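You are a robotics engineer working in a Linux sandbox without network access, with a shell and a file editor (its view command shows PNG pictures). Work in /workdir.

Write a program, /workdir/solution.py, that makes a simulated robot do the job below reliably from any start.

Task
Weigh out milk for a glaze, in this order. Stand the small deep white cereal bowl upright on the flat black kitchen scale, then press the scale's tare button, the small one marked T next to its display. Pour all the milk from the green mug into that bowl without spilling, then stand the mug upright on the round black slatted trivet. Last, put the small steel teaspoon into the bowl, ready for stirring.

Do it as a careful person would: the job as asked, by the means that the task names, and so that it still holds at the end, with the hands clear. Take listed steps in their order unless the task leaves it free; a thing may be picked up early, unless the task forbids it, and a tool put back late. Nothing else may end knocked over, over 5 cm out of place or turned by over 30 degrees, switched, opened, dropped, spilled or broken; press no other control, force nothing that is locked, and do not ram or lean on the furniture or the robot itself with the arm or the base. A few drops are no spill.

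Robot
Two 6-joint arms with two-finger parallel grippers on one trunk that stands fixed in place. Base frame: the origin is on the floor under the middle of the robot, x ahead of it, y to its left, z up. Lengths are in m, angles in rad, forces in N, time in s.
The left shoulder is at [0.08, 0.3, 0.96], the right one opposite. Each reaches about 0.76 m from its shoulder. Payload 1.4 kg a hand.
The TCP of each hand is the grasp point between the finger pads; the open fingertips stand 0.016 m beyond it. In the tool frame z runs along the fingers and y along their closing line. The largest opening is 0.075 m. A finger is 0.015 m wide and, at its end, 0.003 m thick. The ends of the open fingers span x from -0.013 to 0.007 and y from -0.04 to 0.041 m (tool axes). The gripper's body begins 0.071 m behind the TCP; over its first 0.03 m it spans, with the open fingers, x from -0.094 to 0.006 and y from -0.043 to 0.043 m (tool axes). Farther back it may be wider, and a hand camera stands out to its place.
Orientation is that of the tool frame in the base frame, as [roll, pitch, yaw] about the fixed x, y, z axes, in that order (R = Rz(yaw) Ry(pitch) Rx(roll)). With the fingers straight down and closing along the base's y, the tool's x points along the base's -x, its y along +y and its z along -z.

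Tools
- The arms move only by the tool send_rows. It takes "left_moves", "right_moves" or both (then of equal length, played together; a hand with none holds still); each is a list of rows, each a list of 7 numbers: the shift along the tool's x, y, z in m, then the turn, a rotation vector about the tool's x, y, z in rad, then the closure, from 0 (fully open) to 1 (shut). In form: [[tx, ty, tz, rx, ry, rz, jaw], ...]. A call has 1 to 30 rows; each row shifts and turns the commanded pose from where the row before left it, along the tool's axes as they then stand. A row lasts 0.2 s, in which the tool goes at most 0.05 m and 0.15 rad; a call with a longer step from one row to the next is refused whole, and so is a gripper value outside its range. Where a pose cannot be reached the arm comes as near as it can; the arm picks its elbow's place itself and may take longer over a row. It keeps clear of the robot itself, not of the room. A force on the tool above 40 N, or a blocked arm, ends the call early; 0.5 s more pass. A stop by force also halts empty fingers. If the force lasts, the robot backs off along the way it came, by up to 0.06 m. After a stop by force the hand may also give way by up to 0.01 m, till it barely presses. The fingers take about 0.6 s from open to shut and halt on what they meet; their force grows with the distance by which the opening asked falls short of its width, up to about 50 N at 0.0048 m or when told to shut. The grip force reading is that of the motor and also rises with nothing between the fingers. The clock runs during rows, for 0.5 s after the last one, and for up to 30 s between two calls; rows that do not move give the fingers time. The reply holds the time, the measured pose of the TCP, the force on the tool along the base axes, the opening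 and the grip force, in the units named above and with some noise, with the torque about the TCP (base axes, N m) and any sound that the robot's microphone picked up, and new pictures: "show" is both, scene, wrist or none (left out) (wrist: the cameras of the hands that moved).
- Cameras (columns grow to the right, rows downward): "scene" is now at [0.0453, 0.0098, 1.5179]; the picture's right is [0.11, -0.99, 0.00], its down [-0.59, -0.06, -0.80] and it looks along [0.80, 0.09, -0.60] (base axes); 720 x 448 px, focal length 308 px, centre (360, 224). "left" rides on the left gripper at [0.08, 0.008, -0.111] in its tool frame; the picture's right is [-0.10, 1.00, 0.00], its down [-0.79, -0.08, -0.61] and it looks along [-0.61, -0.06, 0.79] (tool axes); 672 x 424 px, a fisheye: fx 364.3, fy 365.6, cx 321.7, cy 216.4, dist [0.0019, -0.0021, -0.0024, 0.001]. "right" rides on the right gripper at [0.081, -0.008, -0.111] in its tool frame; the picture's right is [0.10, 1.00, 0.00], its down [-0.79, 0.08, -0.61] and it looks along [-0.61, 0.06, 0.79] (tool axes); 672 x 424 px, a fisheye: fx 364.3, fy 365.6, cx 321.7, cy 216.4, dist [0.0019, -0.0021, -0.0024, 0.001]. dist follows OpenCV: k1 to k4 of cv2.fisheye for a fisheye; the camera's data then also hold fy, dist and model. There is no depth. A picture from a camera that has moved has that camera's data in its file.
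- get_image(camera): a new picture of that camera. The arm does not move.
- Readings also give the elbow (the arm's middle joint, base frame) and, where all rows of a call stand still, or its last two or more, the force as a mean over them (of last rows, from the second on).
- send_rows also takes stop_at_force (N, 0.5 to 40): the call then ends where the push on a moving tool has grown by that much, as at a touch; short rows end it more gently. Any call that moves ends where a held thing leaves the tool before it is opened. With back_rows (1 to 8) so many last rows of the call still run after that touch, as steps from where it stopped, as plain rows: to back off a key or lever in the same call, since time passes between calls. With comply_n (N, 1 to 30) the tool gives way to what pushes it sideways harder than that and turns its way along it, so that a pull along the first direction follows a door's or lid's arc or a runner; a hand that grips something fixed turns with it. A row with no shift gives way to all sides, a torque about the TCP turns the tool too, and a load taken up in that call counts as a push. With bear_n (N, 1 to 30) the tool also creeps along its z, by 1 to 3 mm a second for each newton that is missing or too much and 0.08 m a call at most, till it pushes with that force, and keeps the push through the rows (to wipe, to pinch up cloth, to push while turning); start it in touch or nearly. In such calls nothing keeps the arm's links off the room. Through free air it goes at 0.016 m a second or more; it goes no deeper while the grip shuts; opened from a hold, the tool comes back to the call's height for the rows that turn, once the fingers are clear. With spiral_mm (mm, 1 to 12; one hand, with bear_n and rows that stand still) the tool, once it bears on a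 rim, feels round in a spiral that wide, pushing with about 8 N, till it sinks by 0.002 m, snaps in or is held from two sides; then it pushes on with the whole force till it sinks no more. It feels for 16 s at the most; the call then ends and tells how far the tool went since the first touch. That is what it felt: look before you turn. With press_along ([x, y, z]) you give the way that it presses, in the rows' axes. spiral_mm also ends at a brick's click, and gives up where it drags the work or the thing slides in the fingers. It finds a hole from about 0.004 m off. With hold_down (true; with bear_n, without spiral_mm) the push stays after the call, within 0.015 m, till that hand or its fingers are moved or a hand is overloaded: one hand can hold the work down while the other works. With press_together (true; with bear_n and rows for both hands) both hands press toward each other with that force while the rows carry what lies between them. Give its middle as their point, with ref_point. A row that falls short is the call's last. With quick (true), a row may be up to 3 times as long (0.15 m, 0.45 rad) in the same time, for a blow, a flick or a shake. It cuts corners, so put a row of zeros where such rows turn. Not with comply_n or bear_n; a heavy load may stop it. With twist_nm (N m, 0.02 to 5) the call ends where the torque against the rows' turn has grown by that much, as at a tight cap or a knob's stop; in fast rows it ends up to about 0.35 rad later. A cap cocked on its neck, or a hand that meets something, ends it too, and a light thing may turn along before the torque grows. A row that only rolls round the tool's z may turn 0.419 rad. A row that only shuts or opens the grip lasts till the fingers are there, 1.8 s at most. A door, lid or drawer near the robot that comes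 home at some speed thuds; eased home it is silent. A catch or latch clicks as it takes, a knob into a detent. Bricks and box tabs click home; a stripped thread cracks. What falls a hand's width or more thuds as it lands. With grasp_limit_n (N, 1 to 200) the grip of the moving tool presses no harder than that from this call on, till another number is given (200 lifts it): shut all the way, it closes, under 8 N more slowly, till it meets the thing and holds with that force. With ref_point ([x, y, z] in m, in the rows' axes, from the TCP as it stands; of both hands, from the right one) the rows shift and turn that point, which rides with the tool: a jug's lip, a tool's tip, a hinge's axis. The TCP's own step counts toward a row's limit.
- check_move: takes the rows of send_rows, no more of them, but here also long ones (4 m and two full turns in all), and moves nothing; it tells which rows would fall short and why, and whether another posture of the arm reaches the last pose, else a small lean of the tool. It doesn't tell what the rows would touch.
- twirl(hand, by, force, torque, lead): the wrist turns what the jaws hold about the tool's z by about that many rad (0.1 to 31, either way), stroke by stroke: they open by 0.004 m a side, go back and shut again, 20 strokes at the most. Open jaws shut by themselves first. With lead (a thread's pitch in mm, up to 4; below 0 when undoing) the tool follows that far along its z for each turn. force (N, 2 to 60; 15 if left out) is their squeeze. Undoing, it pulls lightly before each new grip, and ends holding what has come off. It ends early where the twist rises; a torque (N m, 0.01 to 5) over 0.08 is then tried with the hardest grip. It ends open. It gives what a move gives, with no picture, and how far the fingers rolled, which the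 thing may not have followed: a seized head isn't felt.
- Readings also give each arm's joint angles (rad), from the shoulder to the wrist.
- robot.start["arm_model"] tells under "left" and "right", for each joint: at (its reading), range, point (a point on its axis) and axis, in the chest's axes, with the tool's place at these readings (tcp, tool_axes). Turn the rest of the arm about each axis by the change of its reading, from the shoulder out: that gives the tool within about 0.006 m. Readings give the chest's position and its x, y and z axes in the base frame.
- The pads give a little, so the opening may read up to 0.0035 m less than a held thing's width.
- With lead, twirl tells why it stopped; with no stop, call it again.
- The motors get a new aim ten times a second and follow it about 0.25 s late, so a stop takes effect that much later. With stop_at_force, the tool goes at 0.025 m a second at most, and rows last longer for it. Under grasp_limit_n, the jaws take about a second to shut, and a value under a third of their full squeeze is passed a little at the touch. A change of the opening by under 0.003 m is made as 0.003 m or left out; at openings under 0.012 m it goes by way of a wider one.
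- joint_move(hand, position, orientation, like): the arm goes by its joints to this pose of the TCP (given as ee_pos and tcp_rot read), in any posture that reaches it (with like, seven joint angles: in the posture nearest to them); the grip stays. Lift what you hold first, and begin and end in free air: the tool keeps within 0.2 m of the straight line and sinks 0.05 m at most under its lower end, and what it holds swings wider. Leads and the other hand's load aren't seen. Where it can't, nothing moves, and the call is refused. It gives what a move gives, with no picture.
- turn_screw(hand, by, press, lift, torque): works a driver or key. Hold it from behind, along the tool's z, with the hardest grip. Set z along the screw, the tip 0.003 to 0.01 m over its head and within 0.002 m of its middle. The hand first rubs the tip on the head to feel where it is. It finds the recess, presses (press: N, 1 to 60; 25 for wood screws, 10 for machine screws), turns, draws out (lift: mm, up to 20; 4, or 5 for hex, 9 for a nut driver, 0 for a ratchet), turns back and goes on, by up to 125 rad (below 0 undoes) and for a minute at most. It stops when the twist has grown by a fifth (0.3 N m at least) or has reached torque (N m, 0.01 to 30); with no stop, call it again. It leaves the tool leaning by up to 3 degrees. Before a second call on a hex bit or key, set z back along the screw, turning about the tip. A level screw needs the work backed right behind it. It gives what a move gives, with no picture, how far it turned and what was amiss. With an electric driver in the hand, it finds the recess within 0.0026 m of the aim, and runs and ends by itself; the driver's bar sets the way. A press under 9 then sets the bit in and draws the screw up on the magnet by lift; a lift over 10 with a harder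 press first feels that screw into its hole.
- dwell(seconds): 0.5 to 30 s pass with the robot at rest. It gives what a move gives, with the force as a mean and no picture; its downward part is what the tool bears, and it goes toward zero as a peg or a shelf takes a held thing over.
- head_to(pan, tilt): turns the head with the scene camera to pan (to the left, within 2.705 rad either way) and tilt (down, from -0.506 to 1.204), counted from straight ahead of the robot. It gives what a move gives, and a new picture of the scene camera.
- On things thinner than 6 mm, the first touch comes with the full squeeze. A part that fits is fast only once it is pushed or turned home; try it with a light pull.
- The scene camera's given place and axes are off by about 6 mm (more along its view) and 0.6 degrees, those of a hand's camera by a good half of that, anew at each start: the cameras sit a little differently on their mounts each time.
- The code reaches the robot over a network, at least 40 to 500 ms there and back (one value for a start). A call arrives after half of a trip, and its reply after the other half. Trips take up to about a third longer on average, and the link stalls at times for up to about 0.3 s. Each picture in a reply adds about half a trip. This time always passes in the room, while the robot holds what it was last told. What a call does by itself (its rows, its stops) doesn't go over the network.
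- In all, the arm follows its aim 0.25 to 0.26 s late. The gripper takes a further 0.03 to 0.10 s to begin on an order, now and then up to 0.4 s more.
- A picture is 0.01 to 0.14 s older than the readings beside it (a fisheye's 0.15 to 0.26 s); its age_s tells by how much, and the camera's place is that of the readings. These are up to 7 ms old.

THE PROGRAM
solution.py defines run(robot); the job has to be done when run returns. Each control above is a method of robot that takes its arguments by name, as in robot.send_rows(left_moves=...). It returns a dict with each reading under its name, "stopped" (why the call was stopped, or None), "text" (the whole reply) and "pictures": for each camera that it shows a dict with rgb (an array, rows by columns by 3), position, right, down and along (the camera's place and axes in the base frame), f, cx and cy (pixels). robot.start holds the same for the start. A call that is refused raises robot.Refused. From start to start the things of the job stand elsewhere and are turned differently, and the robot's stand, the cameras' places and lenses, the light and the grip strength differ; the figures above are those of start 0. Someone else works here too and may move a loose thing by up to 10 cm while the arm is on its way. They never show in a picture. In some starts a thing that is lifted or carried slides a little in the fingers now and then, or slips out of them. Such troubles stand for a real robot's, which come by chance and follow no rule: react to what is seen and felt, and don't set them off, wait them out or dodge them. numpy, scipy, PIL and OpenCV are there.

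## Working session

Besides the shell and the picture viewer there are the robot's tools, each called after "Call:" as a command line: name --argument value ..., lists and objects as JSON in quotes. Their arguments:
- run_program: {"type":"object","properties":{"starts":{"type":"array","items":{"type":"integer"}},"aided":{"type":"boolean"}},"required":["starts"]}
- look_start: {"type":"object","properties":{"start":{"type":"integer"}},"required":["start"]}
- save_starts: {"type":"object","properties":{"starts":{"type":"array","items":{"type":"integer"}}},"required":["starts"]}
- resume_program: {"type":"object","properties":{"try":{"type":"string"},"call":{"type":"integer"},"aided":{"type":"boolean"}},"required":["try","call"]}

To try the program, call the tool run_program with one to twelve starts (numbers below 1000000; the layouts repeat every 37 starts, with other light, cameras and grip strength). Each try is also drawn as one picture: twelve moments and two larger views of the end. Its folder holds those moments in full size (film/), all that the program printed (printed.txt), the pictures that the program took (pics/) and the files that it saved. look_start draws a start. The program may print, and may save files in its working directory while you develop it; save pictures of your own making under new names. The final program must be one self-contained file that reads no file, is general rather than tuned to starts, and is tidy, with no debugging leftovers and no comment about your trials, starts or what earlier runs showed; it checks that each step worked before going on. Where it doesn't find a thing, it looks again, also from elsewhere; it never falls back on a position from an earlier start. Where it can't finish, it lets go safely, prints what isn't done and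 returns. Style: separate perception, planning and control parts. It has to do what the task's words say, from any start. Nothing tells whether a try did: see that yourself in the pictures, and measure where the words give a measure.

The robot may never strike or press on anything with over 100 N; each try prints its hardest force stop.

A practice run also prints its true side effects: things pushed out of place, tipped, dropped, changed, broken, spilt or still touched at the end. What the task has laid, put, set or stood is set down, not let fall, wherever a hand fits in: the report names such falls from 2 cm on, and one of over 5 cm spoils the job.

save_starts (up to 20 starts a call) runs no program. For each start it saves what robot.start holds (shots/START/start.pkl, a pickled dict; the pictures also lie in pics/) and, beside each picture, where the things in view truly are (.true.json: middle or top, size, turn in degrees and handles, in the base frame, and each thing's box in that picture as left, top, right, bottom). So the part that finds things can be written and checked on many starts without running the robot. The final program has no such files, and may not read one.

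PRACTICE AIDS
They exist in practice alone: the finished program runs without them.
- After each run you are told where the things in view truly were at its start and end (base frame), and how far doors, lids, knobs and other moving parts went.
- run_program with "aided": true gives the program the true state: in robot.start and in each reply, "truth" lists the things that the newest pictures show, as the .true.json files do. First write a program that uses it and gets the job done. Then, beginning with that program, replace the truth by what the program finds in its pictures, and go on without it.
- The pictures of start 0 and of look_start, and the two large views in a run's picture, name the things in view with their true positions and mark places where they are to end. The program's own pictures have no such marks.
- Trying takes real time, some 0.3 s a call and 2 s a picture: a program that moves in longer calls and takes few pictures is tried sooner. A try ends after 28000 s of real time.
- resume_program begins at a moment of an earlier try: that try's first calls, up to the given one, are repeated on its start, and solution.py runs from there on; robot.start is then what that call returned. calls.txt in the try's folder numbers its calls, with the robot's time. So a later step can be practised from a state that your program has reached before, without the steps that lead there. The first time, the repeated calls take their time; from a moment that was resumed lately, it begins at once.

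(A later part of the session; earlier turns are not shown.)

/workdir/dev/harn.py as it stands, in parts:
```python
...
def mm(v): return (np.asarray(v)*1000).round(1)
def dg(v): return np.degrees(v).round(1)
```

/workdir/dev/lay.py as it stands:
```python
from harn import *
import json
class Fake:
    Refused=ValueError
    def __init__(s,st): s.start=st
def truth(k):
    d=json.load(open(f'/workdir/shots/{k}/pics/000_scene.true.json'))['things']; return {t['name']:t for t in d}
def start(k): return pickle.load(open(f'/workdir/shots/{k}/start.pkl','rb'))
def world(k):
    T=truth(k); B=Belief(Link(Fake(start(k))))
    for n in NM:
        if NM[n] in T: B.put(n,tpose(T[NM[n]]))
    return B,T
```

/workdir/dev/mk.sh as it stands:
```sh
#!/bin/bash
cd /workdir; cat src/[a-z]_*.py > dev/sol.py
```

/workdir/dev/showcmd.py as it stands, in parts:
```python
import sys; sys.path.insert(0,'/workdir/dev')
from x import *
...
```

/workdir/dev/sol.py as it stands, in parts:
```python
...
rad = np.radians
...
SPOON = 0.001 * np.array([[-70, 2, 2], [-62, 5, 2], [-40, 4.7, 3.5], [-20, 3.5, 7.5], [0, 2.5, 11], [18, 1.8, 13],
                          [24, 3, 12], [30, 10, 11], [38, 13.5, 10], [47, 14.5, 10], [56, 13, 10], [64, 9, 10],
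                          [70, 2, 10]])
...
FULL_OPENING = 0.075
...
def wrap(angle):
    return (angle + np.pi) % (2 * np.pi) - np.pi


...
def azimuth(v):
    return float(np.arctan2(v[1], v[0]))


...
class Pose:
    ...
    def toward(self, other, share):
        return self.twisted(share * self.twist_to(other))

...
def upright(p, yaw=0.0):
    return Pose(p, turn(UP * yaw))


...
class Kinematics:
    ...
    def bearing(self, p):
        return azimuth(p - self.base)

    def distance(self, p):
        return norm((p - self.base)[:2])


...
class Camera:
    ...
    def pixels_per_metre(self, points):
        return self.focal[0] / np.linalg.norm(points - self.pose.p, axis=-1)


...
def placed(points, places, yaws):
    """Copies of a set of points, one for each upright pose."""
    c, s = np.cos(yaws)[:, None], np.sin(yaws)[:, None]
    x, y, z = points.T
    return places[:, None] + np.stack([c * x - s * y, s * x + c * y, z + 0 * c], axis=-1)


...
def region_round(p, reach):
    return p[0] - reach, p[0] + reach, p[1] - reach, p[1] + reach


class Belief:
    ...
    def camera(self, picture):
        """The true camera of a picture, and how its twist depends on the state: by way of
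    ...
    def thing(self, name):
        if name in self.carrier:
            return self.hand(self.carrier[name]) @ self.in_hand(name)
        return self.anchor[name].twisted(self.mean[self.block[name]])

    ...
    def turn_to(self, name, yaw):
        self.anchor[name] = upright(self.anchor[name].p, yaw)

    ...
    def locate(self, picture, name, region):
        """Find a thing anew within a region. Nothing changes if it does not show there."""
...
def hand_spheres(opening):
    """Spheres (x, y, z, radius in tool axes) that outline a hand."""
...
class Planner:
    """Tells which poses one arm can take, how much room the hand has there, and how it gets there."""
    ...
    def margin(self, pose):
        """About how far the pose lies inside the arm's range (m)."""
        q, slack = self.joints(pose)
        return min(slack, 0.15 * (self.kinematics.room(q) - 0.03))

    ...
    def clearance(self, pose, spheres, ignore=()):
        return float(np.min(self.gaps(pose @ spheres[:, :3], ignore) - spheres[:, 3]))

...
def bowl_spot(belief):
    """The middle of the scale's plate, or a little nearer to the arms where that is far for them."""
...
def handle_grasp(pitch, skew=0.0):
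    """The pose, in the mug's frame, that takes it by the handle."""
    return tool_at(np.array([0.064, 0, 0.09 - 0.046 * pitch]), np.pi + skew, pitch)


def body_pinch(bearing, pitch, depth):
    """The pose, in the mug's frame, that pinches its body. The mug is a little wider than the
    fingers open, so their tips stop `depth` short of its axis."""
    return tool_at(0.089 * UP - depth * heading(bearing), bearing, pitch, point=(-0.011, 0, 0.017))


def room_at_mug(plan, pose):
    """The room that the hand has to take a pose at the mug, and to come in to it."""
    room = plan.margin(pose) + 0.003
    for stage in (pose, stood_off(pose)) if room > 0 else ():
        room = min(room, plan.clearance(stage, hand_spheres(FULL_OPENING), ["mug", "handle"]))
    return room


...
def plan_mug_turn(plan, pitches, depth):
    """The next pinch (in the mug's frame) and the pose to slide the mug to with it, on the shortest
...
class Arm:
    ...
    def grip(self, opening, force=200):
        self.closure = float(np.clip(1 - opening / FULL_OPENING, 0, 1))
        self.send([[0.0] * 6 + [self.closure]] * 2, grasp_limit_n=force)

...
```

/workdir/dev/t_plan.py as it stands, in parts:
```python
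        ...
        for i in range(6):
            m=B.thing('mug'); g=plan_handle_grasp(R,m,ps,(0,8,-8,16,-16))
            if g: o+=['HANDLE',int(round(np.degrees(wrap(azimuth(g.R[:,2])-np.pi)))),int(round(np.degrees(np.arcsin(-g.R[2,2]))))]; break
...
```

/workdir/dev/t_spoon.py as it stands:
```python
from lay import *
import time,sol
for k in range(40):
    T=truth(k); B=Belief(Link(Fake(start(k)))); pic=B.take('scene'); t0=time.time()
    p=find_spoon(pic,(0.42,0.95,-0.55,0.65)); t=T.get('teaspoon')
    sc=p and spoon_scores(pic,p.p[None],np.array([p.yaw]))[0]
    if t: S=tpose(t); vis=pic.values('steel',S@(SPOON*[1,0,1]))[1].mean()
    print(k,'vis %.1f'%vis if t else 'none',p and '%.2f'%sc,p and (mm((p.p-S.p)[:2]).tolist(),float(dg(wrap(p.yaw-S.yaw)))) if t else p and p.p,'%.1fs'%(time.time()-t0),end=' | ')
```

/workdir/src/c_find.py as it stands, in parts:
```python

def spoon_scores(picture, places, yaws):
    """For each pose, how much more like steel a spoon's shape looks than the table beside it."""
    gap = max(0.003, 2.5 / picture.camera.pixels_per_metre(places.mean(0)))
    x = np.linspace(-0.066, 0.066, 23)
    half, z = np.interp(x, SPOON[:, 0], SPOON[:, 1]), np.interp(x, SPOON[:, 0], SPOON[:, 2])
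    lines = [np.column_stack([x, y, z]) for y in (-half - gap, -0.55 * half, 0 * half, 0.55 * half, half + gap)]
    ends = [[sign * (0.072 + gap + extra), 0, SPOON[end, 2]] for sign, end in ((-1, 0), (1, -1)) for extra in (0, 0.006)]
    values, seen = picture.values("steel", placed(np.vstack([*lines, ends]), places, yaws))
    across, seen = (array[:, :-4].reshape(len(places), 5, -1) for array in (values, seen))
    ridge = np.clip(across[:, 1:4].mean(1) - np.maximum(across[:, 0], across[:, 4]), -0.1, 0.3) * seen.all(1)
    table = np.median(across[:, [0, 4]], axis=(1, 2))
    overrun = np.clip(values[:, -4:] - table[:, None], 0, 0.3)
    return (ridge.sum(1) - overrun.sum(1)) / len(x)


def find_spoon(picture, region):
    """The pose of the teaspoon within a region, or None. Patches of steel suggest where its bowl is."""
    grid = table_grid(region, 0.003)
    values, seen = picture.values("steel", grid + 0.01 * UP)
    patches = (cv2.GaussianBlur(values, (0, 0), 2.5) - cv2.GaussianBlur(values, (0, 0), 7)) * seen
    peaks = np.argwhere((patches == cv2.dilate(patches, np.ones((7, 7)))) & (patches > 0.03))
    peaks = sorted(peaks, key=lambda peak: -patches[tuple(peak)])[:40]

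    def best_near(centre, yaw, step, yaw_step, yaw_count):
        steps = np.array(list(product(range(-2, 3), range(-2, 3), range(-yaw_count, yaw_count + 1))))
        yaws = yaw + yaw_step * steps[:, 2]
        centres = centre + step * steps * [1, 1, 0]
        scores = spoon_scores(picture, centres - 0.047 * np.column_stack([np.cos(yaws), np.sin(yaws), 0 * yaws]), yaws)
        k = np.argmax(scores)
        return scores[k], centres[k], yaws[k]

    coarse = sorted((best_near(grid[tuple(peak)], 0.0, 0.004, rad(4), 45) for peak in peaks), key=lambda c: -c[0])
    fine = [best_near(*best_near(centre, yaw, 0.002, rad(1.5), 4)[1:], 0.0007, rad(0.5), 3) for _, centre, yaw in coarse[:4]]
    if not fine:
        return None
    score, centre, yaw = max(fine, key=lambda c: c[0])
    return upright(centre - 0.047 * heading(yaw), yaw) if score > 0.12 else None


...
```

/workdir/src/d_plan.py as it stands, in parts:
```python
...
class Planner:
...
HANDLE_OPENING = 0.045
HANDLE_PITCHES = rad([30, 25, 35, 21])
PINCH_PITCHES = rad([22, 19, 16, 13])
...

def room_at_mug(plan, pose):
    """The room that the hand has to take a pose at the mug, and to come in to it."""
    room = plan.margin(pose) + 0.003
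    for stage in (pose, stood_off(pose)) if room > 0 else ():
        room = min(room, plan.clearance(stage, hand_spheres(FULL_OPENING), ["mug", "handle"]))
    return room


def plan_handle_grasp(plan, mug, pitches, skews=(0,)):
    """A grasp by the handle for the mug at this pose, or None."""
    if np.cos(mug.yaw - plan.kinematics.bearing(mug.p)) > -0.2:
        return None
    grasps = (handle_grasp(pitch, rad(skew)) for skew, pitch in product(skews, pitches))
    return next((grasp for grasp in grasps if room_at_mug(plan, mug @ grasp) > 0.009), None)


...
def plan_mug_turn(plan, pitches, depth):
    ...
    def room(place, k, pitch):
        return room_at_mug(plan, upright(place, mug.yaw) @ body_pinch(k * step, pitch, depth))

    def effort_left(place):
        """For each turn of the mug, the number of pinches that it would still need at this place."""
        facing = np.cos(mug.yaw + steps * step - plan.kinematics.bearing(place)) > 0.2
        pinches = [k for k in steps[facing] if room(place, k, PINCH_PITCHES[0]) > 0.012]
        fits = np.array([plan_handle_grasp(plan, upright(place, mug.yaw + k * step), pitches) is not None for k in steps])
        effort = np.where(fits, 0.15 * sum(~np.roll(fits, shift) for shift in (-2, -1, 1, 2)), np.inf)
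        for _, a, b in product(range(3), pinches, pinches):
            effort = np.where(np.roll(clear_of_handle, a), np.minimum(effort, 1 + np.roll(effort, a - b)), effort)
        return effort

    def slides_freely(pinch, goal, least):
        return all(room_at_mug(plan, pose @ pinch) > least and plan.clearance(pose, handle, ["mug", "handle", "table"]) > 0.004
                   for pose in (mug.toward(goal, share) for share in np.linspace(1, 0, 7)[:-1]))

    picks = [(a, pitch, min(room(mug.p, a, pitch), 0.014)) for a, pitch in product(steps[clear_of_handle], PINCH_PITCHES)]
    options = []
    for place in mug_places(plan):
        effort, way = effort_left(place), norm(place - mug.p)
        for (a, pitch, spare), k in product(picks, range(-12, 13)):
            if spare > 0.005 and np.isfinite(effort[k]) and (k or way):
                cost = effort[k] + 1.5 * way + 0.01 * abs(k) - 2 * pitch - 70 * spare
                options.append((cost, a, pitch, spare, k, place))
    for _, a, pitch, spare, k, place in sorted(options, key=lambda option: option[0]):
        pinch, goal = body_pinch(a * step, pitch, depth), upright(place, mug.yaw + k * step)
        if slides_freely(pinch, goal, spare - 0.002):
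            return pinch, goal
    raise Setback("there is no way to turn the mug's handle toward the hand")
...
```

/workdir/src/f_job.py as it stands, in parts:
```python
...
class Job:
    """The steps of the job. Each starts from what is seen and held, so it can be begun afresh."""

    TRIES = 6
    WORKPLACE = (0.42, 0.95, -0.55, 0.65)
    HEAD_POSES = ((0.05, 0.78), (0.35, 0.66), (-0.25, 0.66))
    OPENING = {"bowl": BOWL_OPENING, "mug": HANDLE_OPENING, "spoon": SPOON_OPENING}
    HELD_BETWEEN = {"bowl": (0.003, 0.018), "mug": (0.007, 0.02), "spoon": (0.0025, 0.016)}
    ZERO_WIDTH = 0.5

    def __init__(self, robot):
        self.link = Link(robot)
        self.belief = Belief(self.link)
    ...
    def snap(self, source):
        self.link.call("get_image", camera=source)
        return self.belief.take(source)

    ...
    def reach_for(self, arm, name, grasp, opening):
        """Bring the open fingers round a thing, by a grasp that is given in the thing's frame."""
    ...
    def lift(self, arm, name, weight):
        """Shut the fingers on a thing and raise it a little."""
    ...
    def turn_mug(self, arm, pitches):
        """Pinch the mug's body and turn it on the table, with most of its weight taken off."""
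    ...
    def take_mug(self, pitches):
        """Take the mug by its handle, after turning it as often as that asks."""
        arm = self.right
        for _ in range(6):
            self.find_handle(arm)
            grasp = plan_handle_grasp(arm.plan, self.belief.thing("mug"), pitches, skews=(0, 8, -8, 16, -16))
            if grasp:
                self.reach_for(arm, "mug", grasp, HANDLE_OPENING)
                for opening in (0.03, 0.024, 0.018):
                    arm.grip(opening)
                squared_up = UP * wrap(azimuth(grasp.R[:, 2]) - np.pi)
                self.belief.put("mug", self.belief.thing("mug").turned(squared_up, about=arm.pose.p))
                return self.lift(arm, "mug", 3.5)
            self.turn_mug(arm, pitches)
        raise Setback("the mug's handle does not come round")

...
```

```bash
cd /workdir/dev; cat > /tmp/d.py <<'E'
import sys; sys.path.insert(0,'/workdir/dev')
from lay import *
for k in (3,20,30):
    B,T=world(k); R=Planner('right',B); B.put('bowl',upright(bowl_spot(B))); m=B.thing('mug'); print(k,R.kinematics.distance(m.p),dg(wrap(m.yaw-R.kinematics.bearing(m.p))))
    for p in (30,25,21):
        print('  ',p,[(s,int(1000*R.margin(m@handle_grasp(rad(p),rad(s)))),int(1000*R.clearance(m@handle_grasp(rad(p),rad(s)),hand_spheres(.045),['mug','handle']))) for s in(-32,-24,-16,-8,0,8,16,24,32)])
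    print('  pinch',[(a,int(1000*R.margin(m@body_pinch(rad(a),rad(19),.009))),int(1000*R.clearance(m@body_pinch(rad(a),rad(19),.009),hand_spheres(.075),['mug','handle']))) for a in(-90,-80,80,90)])
B,T=world(34); R=Planner('right',B); B.put('bowl',upright(bowl_spot(B)))
for i in range(3):
    pin,g=plan_mug_turn(R,HANDLE_PITCHES,.009); B.put('mug',g); m=g; b=R.kinematics.bearing(m.p)
    print(mm(m.p),dg(wrap(m.yaw-b)),[(a,int(1000*room_at_mug(R,upright(m.p)@body_pinch(b+rad(a),rad(22),.009)))) for a in range(-70,71,10)],[(a,int(1000*room_at_mug(R,upright(m.p,b+rad(a)+np.pi)@handle_grasp(rad(30))))) for a in range(-70,71,20)])
E
python /tmp/d.py; sed -i 's/find_spoon(pic,(0.42,0.95,-0.55,0.65))/find_spoon(pic,(0.42,0.8,-0.55,0.65))/' t_spoon.py; python t_spoon.py
```

```text
3 0.6967638630328065 -124.2
   30 [(-32, 15, 15), (-24, 1, 15), (-16, -16, 15), (-8, -37, 17), (0, -64, 28), (8, -94, 33), (16, -127, 33), (24, -161, 33), (32, -191, 33)]
   25 [(-32, 30, 6), (-24, 16, 6), (-16, -2, 6), (-8, -25, 8), (0, -53, 21), (8, -87, 24), (16, -126, 24), (24, -164, 24), (32, -197, 24)]
   21 [(-32, 42, 0), (-24, 27, 0), (-16, 8, 0), (-8, -14, 2), (0, -44, 17), (8, -81, 17), (16, -125, 17), (24, -168, 17), (32, -203, 17)]
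  pinch [(-90, -385, 23), (-80, -397, 23), (80, -5, 10), (90, 21, 23)]
20 0.7275532112179002 156.4
   30 [(-32, -61, 0), (-24, -36, 2), (-16, -16, 6), (-8, 0, 12), (0, 13, 18), (8, 22, 19), (16, 28, 19), (24, 30, 20), (32, 29, 21)]
   25 [(-32, -49, 0), (-24, -23, 2), (-16, -2, 7), (-8, 14, 13), (0, 28, 18), (8, 38, 18), (16, 44, 18), (24, 47, 19), (32, 46, 21)]
   21 [(-32, -40, 0), (-24, -12, 2), (-16, 8, 7), (-8, 26, 14), (0, 39, 17), (8, 49, 17), (16, 56, 17), (24, 59, 17), (32, 58, 17)]
  pinch [(-90, -128, 23), (-80, -192, 23), (80, -374, 0), (90, -349, -21)]
30 0.7492044299065853 -145.7
   30 [(-32, 3, 21), (-24, 0, 15), (-16, -7, 15), (-8, -18, 15), (0, -32, 15), (8, -50, 15), (16, -72, 15), (24, -98, 18), (32, -129, 28)]
   25 [(-32, 19, 14), (-24, 15, 7), (-16, 7, 6), (-8, -3, 6), (0, -18, 6), (8, -36, 6), (16, -60, 6), (24, -88, 10), (32, -122, 23)]
   21 [(-32, 31, 11), (-24, 27, 1), (-16, 19, 0), (-8, 7, 0), (0, -7, 0), (8, -26, 0), (16, -49, 0), (24, -79, 6), (32, -116, 17)]
  pinch [(-90, -397, 23), (-80, -418, 23), (80, -144, -10), (90, -95, 5)]
[650.9 -57.3 880. ] -30.3 [(-70, -75), (-60, -21), (-50, 21), (-40, 32), (-30, 32), (-20, 32), (-10, 32), (0, 32), (10, 18), (20, 14), (30, 14), (40, 14), (50, 14), (60, -21), (70, -75)] [(-70, -82), (-50, 15), (-30, 33), (-10, 33), (10, 33), (30, 15), (50, 15), (70, -82)]
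[595.1 -53.2 880. ] -32.8 [(-70, -34), (-60, 20), (-50, 32), (-40, 32), (-30, 32), (-20, 32), (-10, 32), (0, 32), (10, 32), (20, 32), (30, 18), (40, 14), (50, 14), (60, 14), (70, -34)] [(-70, -41), (-50, 33), (-30, 33), (-10, 33), (10, 33), (30, 33), (50, 15), (70, -41)]
[595.1 -53.2 880. ] -42.8 [(-70, -34), (-60, 20), (-50, 32), (-40, 32), (-30, 32), (-20, 32), (-10, 32), (0, 32), (10, 32), (20, 32), (30, 18), (40, 14), (50, 14), (60, 14), (70, -34)] [(-70, -41), (-50, 33), (-30, 33), (-10, 33), (10, 33), (30, 33), (50, 15), (70, -41)]
0 vis 1.0 0.28 ([4.9, 7.0], 1.5) 0.6s | 1 vis 0.3 0.23 ([298.4, 201.8], 83.5) 0.6s | 2 vis 1.0 0.28 ([-5.8, -1.0], 1.5) 0.6s | 3 vis 0.8 0.26 ([320.1, 177.9], -104.5) 0.6s | 4 vis 1.0 0.29 ([-0.4, -5.6], 0.0) 0.6s | 5 vis 1.0 0.27 ([332.5, 348.9], -99.0) 0.6s | 6 vis 1.0 0.29 ([-3.0, -9.3], 2.0) 0.6s | 7 vis 1.0 0.28 ([-1.1, -0.4], -0.0) 0.6s | 8 vis 0.8 0.19 ([336.9, 267.0], 94.5) 0.6s | 9 vis 1.0 0.26 ([4.9, -1.7], 2.0) 0.6s | 10 vis 1.0 0.28 ([-6.5, 0.4], 1.0) 0.6s | 11 vis 1.0 0.27 ([0.8, 0.9], -2.0) 0.6s | 12 vis 0.9 0.22 ([-2.9, 3.0], -1.5) 0.6s | 13 vis 1.0 0.27 ([-4.8, -1.7], 1.0) 0.6s | 14 vis 1.0 0.28 ([-9.9, 10.3], 1.0) 0.6s | 15 vis 1.0 0.26 ([310.1, 299.1], 95.0) 0.6s | 16 vis 1.0 0.25 ([319.9, 252.4], -103.5) 0.6s | 17 vis 1.0 0.24 ([286.8, 166.1], -83.0) 0.6s | 18 vis 1.0 0.26 ([-9.9, -10.8], 1.0) 0.6s | 19 vis 1.0 0.27 ([-5.0, -9.9], 0.5) 0.6s | 20 vis 1.0 0.26 ([-4.8, 9.5], 0.0) 0.6s | 21 vis 1.0 0.27 ([313.1, 356.6], 97.0) 0.6s | 22 vis 1.0 0.28 ([-9.5, -1.7], 1.5) 0.6s | 23 vis 1.0 0.28 ([11.2, -3.2], -0.5) 0.6s | 24 vis 1.0 0.27 ([-14.9, -12.6], 0.0) 0.7s | 25 vis 1.0 0.26 ([1.2, 6.5], 0.0) 0.7s | 26 vis 1.0 0.30 ([-8.8, -8.3], 1.5) 0.6s | 27 vis 1.0 0.28 ([-1.7, -5.7], 0.0) 0.7s | 28 vis 1.0 0.28 ([-0.0, -1.5], 1.0)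 0.6s | 29 vis 1.0 0.27 ([-7.1, 2.4], 1.5) 0.7s | 30 vis 1.0 0.27 ([3.0, 10.5], 0.0) 0.7s | 31 vis 1.0 0.27 ([1.2, -3.7], 1.5) 0.6s | 32 vis 1.0 0.24 ([3.3, -1.8], 1.5) 0.6s | 33 vis 1.0 0.28 ([5.7, -1.4], 0.5) 0.6s | 34 vis 1.0 0.27 ([-3.4, -7.7], 1.5) 0.6s | 35 vis 0.5 0.18 ([115.8, -425.1], -100.5) 0.6s | 36 vis 1.0 0.21 ([-8.7, 0.6], -1.0) 0.7s | 37 vis 1.0 0.28 ([7.6, 1.0], 2.0) 0.6s | 38 vis 0.4 0.26 ([298.3, 195.0], 85.5) 0.6s | 39 vis 1.0 0.29 ([-4.1, 11.6], 2.0) 0.6s | 
```

```bash
cd /workdir; python - <<'E'
s=open('src/c_find.py').read()
a=s.index('def spoon_scores'); b=s.index('def find_spoon')
s=s[:a]+'''def spoon_scores(picture, places, yaws):
    """For each pose, how much more like steel a spoon's shape looks than the table round it."""
    gap = max(0.003, 2.5 / picture.camera.pixels_per_metre(places.mean(0)))
    x = np.linspace(-0.066, 0.066, 23)
    half, z = np.interp(x, SPOON[:, 0], SPOON[:, 1]), np.interp(x, SPOON[:, 0], SPOON[:, 2])
    lines = [np.column_stack([x, y, z]) for y in (-half - gap, -0.6 * half, 0 * half, 0.6 * half, half + gap)]
    beyond = [SPOON[end] * [1, 0, 1] + [sign * (gap + extra), 0, 0]
              for sign, end in ((-1, 0), (1, -1)) for extra in (0.002, 0.008, 0.016)]
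    values, seen = picture.values("steel", placed(np.vstack([*lines, beyond]), places, yaws))
    across, seen = (array[:, :-len(beyond)].reshape(len(places), 5, -1) for array in (values, seen))
    flanks, table = across[:, [0, 4]].max(1, keepdims=True), np.median(across[:, [0, 4]], axis=(1, 2))
    ridge = np.clip(across[:, 1:4] - flanks, -0.1, 0.3).mean(1) * seen.all(1)
    overrun = np.clip(values[:, -len(beyond):] - table[:, None] - 0.08, 0, 0.3)
    return 0.5 * (ridge[:, x < 0.026].mean(1) + ridge[:, x > 0.026].mean(1)) - 0.5 * overrun.mean(1)


'''+s[b:]
open('src/c_find.py','w').write(s)
s=open('src/d_plan.py').read()
s=s.replace("def room_at_mug(plan, pose):","def room_at_mug(plan, pose, opening=FULL_OPENING):").replace("plan.clearance(stage, hand_spheres(FULL_OPENING), [","plan.clearance(stage, hand_spheres(opening), [")
s=s.replace("room_at_mug(plan, mug @ grasp) > 0.009","room_at_mug(plan, mug @ grasp, HANDLE_OPENING) > 0.009")
s=s.replace("HANDLE_PITCHES = rad([30, 25, 35, 21])","HANDLE_PITCHES = rad([30, 27, 24, 35, 21])")
s=s.replace('''    def effort_left(place):''','''    def handle_is_free(pose):
        return plan.clearance(pose, handle, ["mug", "handle", "table"]) > 0.004

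    def effort_left(place):''')
s=s.replace('''        facing = np.cos(mug.yaw + steps * step - plan.kinematics.bearing(place)) > 0.2
        pinches = [k for k in steps[facing] if room(place, k, PINCH_PITCHES[0]) > 0.012]
        fits = np.array([plan_handle_grasp(plan, upright(place, mug.yaw + k * step), pitches) is not None for k in steps])
        effort = np.where(fits, 0.15 * sum(~np.roll(fits, shift) for shift in (-2, -1, 1, 2)), np.inf)
''','''        poses = [upright(place, mug.yaw + k * step) for k in steps]
        fits = np.array([plan_handle_grasp(plan, pose, pitches) is not None for pose in poses])
        effort = np.where(fits, 0.15 * sum(~np.roll(fits, shift) for shift in (-2, -1, 1, 2)), np.inf)
        facing = np.cos(mug.yaw + steps * step - plan.kinematics.bearing(place)) > 0.2
        pinches = [k for k in steps[facing & all(map(handle_is_free, poses))] if room(place, k, PINCH_PITCHES[0]) > 0.013]
''')
s=s.replace('''        return all(room_at_mug(plan, pose @ pinch) > least and plan.clearance(pose, handle, ["mug", "handle", "table"]) > 0.004
                   for pose in (mug.toward(goal, share) for share in np.linspace(1, 0, 7)[:-1]))''','''        poses = (mug.toward(goal, share) for share in np.linspace(1, 0, 9)[:-1])
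        return all(room_at_mug(plan, pose @ pinch) > least and handle_is_free(pose) for pose in poses)''')
s=s.replace("product(picks, range(-12, 13))","product(picks, range(-14, 15))")
open('src/d_plan.py','w').write(s)
s=open('src/f_job.py').read()
a=s.index('            grasp = plan_handle_grasp(arm.plan'); b=s.index('            self.turn_mug(arm, pitches)')
s=s[:a]+'''            mug = self.belief.thing("mug")
            grasp = plan_handle_grasp(arm.plan, mug, pitches, skews=sorted(range(-32, 33, 8), key=abs))
            if grasp:
                self.reach_for(arm, "mug", grasp, HANDLE_OPENING)
                for opening in (0.033, 0.027, 0.021, 0.015):
                    arm.grip(opening)
                if self.belief.locate(self.snap(arm.side), "mug", region_round(mug.p, 0.05)):
                    self.belief.turn_to("mug", azimuth(arm.pose.p - self.belief.thing("mug").p))
                return self.lift(arm, "mug", 3.5)
'''+s[b:]
s=s.replace("WORKPLACE = (0.42, 0.95, -0.55, 0.65)","WORKPLACE = (0.42, 0.92, -0.55, 0.65)")
open('src/f_job.py','w').write(s)
s=open('dev/t_plan.py').read()
s=s.replace("(0,8,-8,16,-16)","sorted(range(-32,33,8),key=abs)")
open('dev/t_plan.py','w').write(s)
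s=open('dev/t_spoon.py').read()
s=s.replace("(0.42,0.8,-0.55,0.65)","(0.42,0.92,-0.55,0.65)").replace("'%.1fs'%(time.time()-t0),","'far',(lambda q:q and '%.2f'%spoon_scores(pic,q.p[None],np.array([q.yaw]))[0])(find_spoon(pic,(.66,.95,-.55,.65))),")
open('dev/t_spoon.py','w').write(s)
E
bash dev/mk.sh; cd dev; export OMP_NUM_THREADS=1 OPENBLAS_NUM_THREADS=1; (timeout 550 python t_plan.py > /tmp/p1 2>&1 &  timeout 550 python t_spoon.py > /tmp/p2 2>&1; wait); cut -d' ' -f1,9- /tmp/p1 | tr '\n' '|'; echo; cat /tmp/p2
```

```text
0 T(22,-110,74) HANDLE 0 30 1s|1 T(22,-110,24) HANDLE 0 30 1s|2 T(16,0,152) T(22,-100,24) HANDLE 0 30 2s|3 HANDLE -24 27 1s|4 T(22,-30,145) HANDLE 0 30 1s|5 HANDLE 0 24 1s|6 T(22,-40,100) HANDLE 0 30 1s|7 HANDLE 0 30 1s|8 T(22,0,145) T(22,-120,0) HANDLE 0 30 2s|9 HANDLE 0 30 1s|10 HANDLE 0 30 1s|11 T(22,70,79) HANDLE 0 27 1s|12 T(22,120,100) HANDLE 0 30 1s|13 T(22,-120,0) HANDLE 0 30 1s|14 T(22,-10,125) T(22,-120,0) HANDLE 0 30 2s|15 T(22,-90,158) HANDLE 0 35 2s|16 T(22,-90,167) HANDLE 0 30 2s|17 T(22,-100,0) HANDLE 0 30 1s|18 T(22,10,125) T(22,120,0) HANDLE 0 30 2s|19 T(13,0,158) T(22,70,35) HANDLE 0 30 2s|20 HANDLE 0 30 1s|21 T(22,-10,103) T(22,-110,0) HANDLE 0 30 2s|22 T(22,-120,79) HANDLE 0 30 1s|23 T(22,-100,111) HANDLE 0 30 1s|24 HANDLE 0 30 1s|25 T(22,70,25) HANDLE 0 30 1s|26 T(19,-40,158) HANDLE 0 30 2s|27 HANDLE 0 30 1s|28 HANDLE 0 30 1s|29 HANDLE 0 30 1s|30 HANDLE -24 27 1s|31 HANDLE -32 27 1s|32 HANDLE 0 30 1s|33 T(22,-100,24) HANDLE 0 27 1s|34 FAIL there is no way to turn the mug's handle toward the hand 1s|35 HANDLE 0 30 1s|36 T(16,-20,167) T(22,-120,24) HANDLE 0 30 1s|
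0 vis 1.0 0.28 ([4.5, 7.0], 1.0) far 0.30 | 1 vis 0.3 0.30 ([375.6, -83.7], 85.0) far 0.30 | 2 vis 1.0 0.29 ([438.3, -4.0], 94.5) far 0.30 | 3 vis 0.8 0.30 ([395.2, -83.7], -107.0) far 0.30 | 4 vis 1.0 0.30 ([435.0, 117.5], -70.0) far 0.30 | 5 vis 1.0 0.30 ([404.2, 68.5], -100.0) far 0.30 | 6 vis 1.0 0.29 ([-2.4, -8.7], 1.0) far 0.30 | 7 vis 1.0 0.30 ([411.7, -131.6], -62.5) far 0.30 | 8 vis 0.8 0.30 ([410.6, -85.0], 90.0) far 0.30 | 9 vis 1.0 0.30 ([396.9, -37.5], 93.0) far 0.30 | 10 vis 1.0 0.30 ([444.6, -3.4], 92.0) far 0.30 | 11 vis 1.0 0.30 ([426.0, -87.0], -72.0) far 0.30 | 12 vis 0.9 0.30 ([403.6, -58.2], -113.0) far 0.30 | 13 vis 1.0 0.30 ([412.6, 32.7], 105.5) far 0.30 | 14 vis 1.0 0.30 ([449.2, 13.0], 94.0) far 0.30 | 15 vis 1.0 0.30 ([436.6, -5.2], 91.5) far 0.30 | 16 vis 1.0 0.30 ([446.0, -66.0], -108.0) far 0.30 | 17 vis 1.0 0.30 ([359.3, -183.1], -86.0) far 0.30 | 18 vis 1.0 0.30 ([370.3, -6.2], 102.5) far 0.30 | 19 vis 1.0 0.30 ([423.6, -64.7], -83.0) far 0.30 | 20 vis 1.0 0.30 ([440.3, -45.0], -82.0) far 0.30 | 21 vis 1.0 0.30 ([401.6, -14.4], 90.5) far 0.30 | 22 vis 1.0 0.30 ([434.6, 2.3], 94.0) far 0.30 | 23 vis 1.0 0.30 ([467.6, 121.0], 90.0) far 0.30 | 24 vis 1.0 0.30 ([414.2, -44.5], -102.0) far 0.30 | 25 vis 1.0 0.30 ([427.6, 80.7], -93.5) far 0.30 | 26 vis 1.0 0.30 ([418.6, -10.0], 90.0) far 0.30 | 27 vis 1.0 0.30 ([445.0, -9.0], 89.5) far 0.30 | 28 vis 1.0 0.30 ([402.5, 42.5], 90.5) far 0.30 | 29 vis 1.0 0.30 ([426.3, 7.0], 94.0) far 0.30 | 30 vis 1.0 0.30 ([463.9, -18.3], 98.5) far 0.30 | 31 vis 1.0 0.30 ([458.3, 0.1], 90.5) far 0.30 | 32 vis 1.0 0.30 ([405.7, -36.5], -94.0) far 0.30 | 33 vis 1.0 0.29 ([6.0, -2.0], 0.0) far 0.30 | 34 vis 1.0 0.28 ([422.2, -3.8], 95.5) far 0.30 | 35 vis 0.5 0.30 ([448.2, -83.2], -108.0) far 0.30 | 36 vis 1.0 0.29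 ([367.4, -59.2], -88.5) far 0.30 | 37 vis 1.0 0.28 ([7.6, 1.0], 2.0) far 0.30 | 38 vis 0.4 0.30 ([367.5, -85.0], 85.0) far 0.30 | 39 vis 1.0 0.29 ([-4.2, 11.7], 1.0) far 0.30 | 
```

```bash
cd /workdir; ls; ls src dev runs; wc -l src/*.py; cat dev/mk.sh; cat src/a_base.py
```

```text
ck
dev
pics
runs
shots
solution.py
src
start0
dev:
__pycache__
ba.py
calib.py
errm.py
exp.py
fing.py
h.py
harn.py
kin.py
lay.py
mk.sh
mont.py
ortho.py
pourtest.py
showcmd.py
sol.py
sol_old.py
spoonshape.py
src_old
t_cam.py
t_fing.py
t_plan.py
t_scene.py
t_sp0.py
t_spoon.py
tab.py
vis.py
x.py

runs:
003_start4
004_start4
005_start4
006_start14
006_start7
007_start14
008_start14
009_start14
009_start7
010_start7
011_start14
012_start14
013_start7

src:
a_base.py
b_see.py
c_find.py
d_plan.py
e_ctl.py
f_job.py
  263 src/a_base.py
  454 src/b_see.py
   69 src/c_find.py
  383 src/d_plan.py
  166 src/e_ctl.py
  377 src/f_job.py
 1712 total
#!/bin/bash
cd /workdir; cat src/[a-z]_*.py > dev/sol.py
"""Weigh out milk for a glaze.

The left arm stands the bowl on the scale and presses tare. The right arm turns the mug until it can
take it by the handle, pours the milk and stands the mug on the trivet. The left arm then lays the
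teaspoon into the bowl. Each step is checked, and begun afresh after a setback.

Parts: geometry, perception, planning, control, and the job that strings them together.
"""

from itertools import product

import cv2
import numpy as np
from scipy.spatial.transform import Rotation

rad = np.radians
UP = np.array([0.0, 0.0, 1.0])
SIDES = ("left", "right")
OUTLINED = ("scale", "trivet", "bowl", "mug")

# Sizes of the things (m). A thing's frame lies in the middle of its foot.
TABLE_Z = 0.88
BOWL_R, BOWL_H = 0.075, 0.068
BOWL_WALL = np.array([[0.030, 0.0], [0.053, 0.018], [0.063, 0.032], [0.070, 0.050], [0.075, 0.068]])
SCALE_W, SCALE_D, SCALE_H = 0.169, 0.2195, 0.018
DISPLAY_AT, DISPLAY_W, DISPLAY_D = np.array([0.0, -0.0856, SCALE_H]), 0.0604, 0.025
BUTTON = np.array([0.055, -0.0858, 0.021])
MUG_R, MUG_H = 0.039, 0.095
MUG_HANDLE = np.array([[0.043, 0, 0.077], [0.052, 0, 0.083], [0.061, 0, 0.080], [0.068, 0, 0.071],
                       [0.072, 0, 0.058], [0.070, 0, 0.045], [0.064, 0, 0.034], [0.055, 0, 0.024],
                       [0.045, 0, 0.019]])
TRIVET_R, TRIVET_H = 0.090, 0.018
# Along the spoon, from the end of its handle to its tip: place, half width and height.
SPOON = 0.001 * np.array([[-70, 2, 2], [-62, 5, 2], [-40, 4.7, 3.5], [-20, 3.5, 7.5], [0, 2.5, 11], [18, 1.8, 13],
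                          [24, 3, 12], [30, 10, 11], [38, 13.5, 10], [47, 14.5, 10], [56, 13, 10], [64, 9, 10],
                          [70, 2, 10]])

# The hand, in tool axes.
FULL_OPENING = 0.075
FINGER_EDGE = 0.001 * np.array([[3, 24.5, -50], [3, 21, -40], [3, 12.6, -20], [3, 8.6, -10], [3, 6.2, 0],
                                [3, 3.7, 14], [3, 2.5, 17.5], [2, 0, 17.5], [-13, 0, 12], [-23, 0, 0],
                                [-35, 0, -20], [-46, 0, -36], [-50, 0, -50]])


class Setback(Exception):
    """Something did not go as planned, and the step has to be begun afresh."""


# ======================================================================================
# Geometry
# ======================================================================================

def norm(v):
    return float(np.linalg.norm(v))


def unit(v):
    return np.asarray(v, float) / norm(v)


def wrap(angle):
    return (angle + np.pi) % (2 * np.pi) - np.pi


def turn(vector):
    return Rotation.from_rotvec(vector).as_matrix()


def turn_of(matrix):
    return Rotation.from_matrix(matrix).as_rotvec()


def heading(angle):
    return np.array([np.cos(angle), np.sin(angle), 0.0])


def azimuth(v):
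    return float(np.arctan2(v[1], v[0]))


def arc(radius, z, start, end, count, closed=False):
    a = np.linspace(start, end, count, endpoint=not closed)
    return np.column_stack([radius * np.cos(a), radius * np.sin(a), np.full(count, z)])


def circle(radius, z, count):
    return arc(radius, z, 0, 2 * np.pi, count, closed=True)


def spread(points, count, closed=True):
    """Evenly spaced points along a polyline."""
    points = np.vstack([points, points[:1]]) if closed else np.asarray(points)
    s = np.r_[0, np.cumsum(np.linalg.norm(np.diff(points, axis=0), axis=1))]
    t = (np.arange(count) + 0.5) / count * s[-1]
    return np.column_stack([np.interp(t, s, column) for column in points.T])


def rounded_rectangle(width, depth, corner, z):
    signs = [(1, 1), (-1, 1), (-1, -1), (1, -1)]
    return np.vstack([arc(corner, z, k * np.pi / 2, (k + 1) * np.pi / 2, 7)
                      + [sx * (width / 2 - corner), sy * (depth / 2 - corner), 0]
                      for k, (sx, sy) in enumerate(signs)])


class Pose:
    """A rigid transform. Twists are six numbers in base axes: a turn, then a shift."""

    def __init__(self, p, R=None):
        self.p = np.array(p, float)
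        self.R = np.eye(3) if R is None else np.array(R, float)

    def __matmul__(self, other):
        if isinstance(other, Pose):
            return Pose(self.p + self.R @ other.p, self.R @ other.R)
        return np.asarray(other) @ self.R.T + self.p

    def inverse(self):
        return Pose(-self.R.T @ self.p, self.R.T)

    def shifted(self, shift):
        return Pose(self.p + shift, self.R)

    def turned(self, vector, about):
        Q = turn(vector)
        return Pose(about + Q @ (self.p - about), Q @ self.R)

    def twisted(self, twist):
        return Pose(self.p + twist[3:], turn(twist[:3]) @ self.R)

    def twist_to(self, other):
        return np.r_[turn_of(other.R @ self.R.T), other.p - self.p]

    def toward(self, other, share):
        return self.twisted(share * self.twist_to(other))

    @property
    def yaw(self):
        return azimuth(self.R[:, 0])

    @property
    def tilt(self):
        return float(np.arccos(np.clip(self.R[2, 2], -1, 1)))


def upright(p, yaw=0.0):
    return Pose(p, turn(UP * yaw))


def tool_at(p, bearing, pitch, roll=0.0, point=(0, 0, 0)):
    """The tool pose with `point` (tool axes) at p and the fingers along `bearing`, `pitch`
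    below level. With no roll they close sideways and the camera hangs below them."""
    z = np.cos(pitch) * heading(bearing) - np.sin(pitch) * UP
    y = heading(bearing + np.pi / 2)
    R = np.column_stack([np.cross(y, z), y, z]) @ turn([0, 0, roll])
    return Pose(p - R @ np.asarray(point, float), R)


def distance_to(name, pose, points):
    """How far points lie outside a thing, taken as a simple solid."""
    if name == "handle":
        return np.linalg.norm(points[..., None, :] - pose @ MUG_HANDLE, axis=-1).min(-1) - 0.007
    x, y, z = np.moveaxis(pose.inverse() @ points, -1, 0)
    if name == "scale":
        aside, top = np.maximum(np.abs(x) - SCALE_W / 2, np.abs(y) - SCALE_D / 2), SCALE_H
    elif name == "bowl":
        aside, top = np.hypot(x, y) - np.interp(z, BOWL_WALL[:, 1], BOWL_WALL[:, 0]), BOWL_H
    elif name == "trivet":
        aside, top = np.hypot(x, y) - TRIVET_R, TRIVET_H
    elif name == "mug":
        aside, top = np.hypot(x, y) - MUG_R, MUG_H
    else:
        aside, top = np.hypot(np.maximum(np.abs(x) - 0.056, 0), y) - SPOON[:, 1].max(), SPOON[:, 2].max()
    beyond = np.maximum(z - top, -z)
    return np.where((aside > 0) & (beyond > 0), np.hypot(aside, beyond), np.maximum(aside, beyond))


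class Kinematics:
    """Closed-form model of one arm, with its measures taken from the robot's own arm model."""

    MOVING = [0, 1, 3, 4, 5, 6]

    def __init__(self, start, side):
        model = start["arm_model"][side]
        at, points, self.limits = (np.array(model[key])[self.MOVING] for key in ("at", "point", "range"))
        self.sign = 1 if side == "left" else -1
        self.base = np.array(start["chest position"]) + [points[0, 0], points[0, 1], points[1, 2]]
        upper, fore = points[2] - points[1], points[3] - points[2]
        self.offset = norm((points[1] - points[0])[:2])
        self.upper, self.fore = norm(upper), norm(fore)
        self.straight = at[2] - np.arccos(unit(upper) @ unit(fore))
        in_tool = (points - model["tcp"]) @ np.array(model["tool_axes"]).T
        self.wrist = np.array([in_tool[5, 0], 0.0, in_tool[4, 2]])
        self.link = in_tool[4, 2] - in_tool[3, 2]

    def chain(self, q):
        """Shoulder, elbow, wrist joint and wrist centre, then the tool's pose."""
        out = heading(-self.sign * q[0])
        pitch = q[1] + q[2] + q[3]

        def leaning(angle):
            return np.sin(angle) * out + np.cos(angle) * UP

        joints = self.base + np.cumsum([self.offset * out, self.upper * leaning(q[1]),
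                                        self.fore * leaning(q[1] + q[2] - self.straight),
                                        self.link * leaning(pitch)], axis=0)
        swing, roll = self.sign * (q[4] - np.pi / 2), -self.sign * q[5]
        z = np.cos(swing) * leaning(pitch) + np.sin(swing) * np.array([-out[1], out[0], 0.0])
        x = leaning(pitch + np.pi / 2)
        y = np.cross(z, x)
        c, s = np.cos(roll), np.sin(roll)
        R = np.column_stack([c * x + s * y, c * y - s * x, z])
        return joints, Pose(joints[3] - R @ self.wrist, R)

    def pose(self, q):
        return self.chain(q)[1]

    def solve(self, pose):
        """The joint angles, and how much farther the arm could stretch (below 0: out of reach)."""
        centre = pose @ self.wrist - self.base
        bearing = azimuth(centre)
        out, side = heading(bearing), heading(bearing + np.pi / 2)
        z = pose.R[:, 2]
        pitch = wrap(np.arctan2(z @ out, z[2]) - np.pi / 2) + np.pi / 2
        swing = np.arcsin(np.clip(z @ side, -1, 1))
        r = centre @ out - self.offset - self.link * np.sin(pitch)
        h = centre[2] - self.link * np.cos(pitch)
        span = np.hypot(r, h)
        bend = np.arccos(np.clip((span ** 2 - self.upper ** 2 - self.fore ** 2)
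                                 / (2 * self.upper * self.fore), -1, 1))
        lift = np.arctan2(r, h) - np.arctan2(self.fore * np.sin(bend), self.upper + self.fore * np.cos(bend))
        x = np.cos(pitch) * out - np.sin(pitch) * UP
        roll = np.arctan2(z @ np.cross(x, pose.R[:, 0]), pose.R[:, 0] @ x)
        q = np.array([-self.sign * bearing, lift, bend + self.straight, pitch - lift - bend - self.straight,
                      np.pi / 2 + self.sign * swing, -self.sign * roll])
        return q, self.upper + self.fore - span

    def room(self, q):
        """The least angle that is left to a joint's end."""
        return min(np.min(q - self.limits[:, 0]), np.min(self.limits[:, 1] - q))

    def jacobian(self, q):
        joints, tool = self.chain(q)
        out = heading(-self.sign * q[0])
        side = np.array([-out[1], out[0], 0.0])
        pitch = q[1] + q[2] + q[3]
        axes = np.array([-self.sign * UP, side, side, side,
                         self.sign * (np.sin(pitch) * UP - np.cos(pitch) * out), -self.sign * tool.R[:, 2]])
        origins = np.vstack([self.base, joints, joints[3]])
        return np.vstack([axes.T, np.cross(axes, tool.p - origins).T])

    def bearing(self, p):
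        return azimuth(p - self.base)

    def distance(self, p):
        return norm((p - self.base)[:2])


def read_pose(reply, side):
    return Pose(reply[side + "_ee_pos"], Rotation.from_euler("xyz", reply[side + "_tcp_rot"]).as_matrix())


def read_joints(reply, side):
    return np.array(reply[side + "_joint angles"])[Kinematics.MOVING]
```

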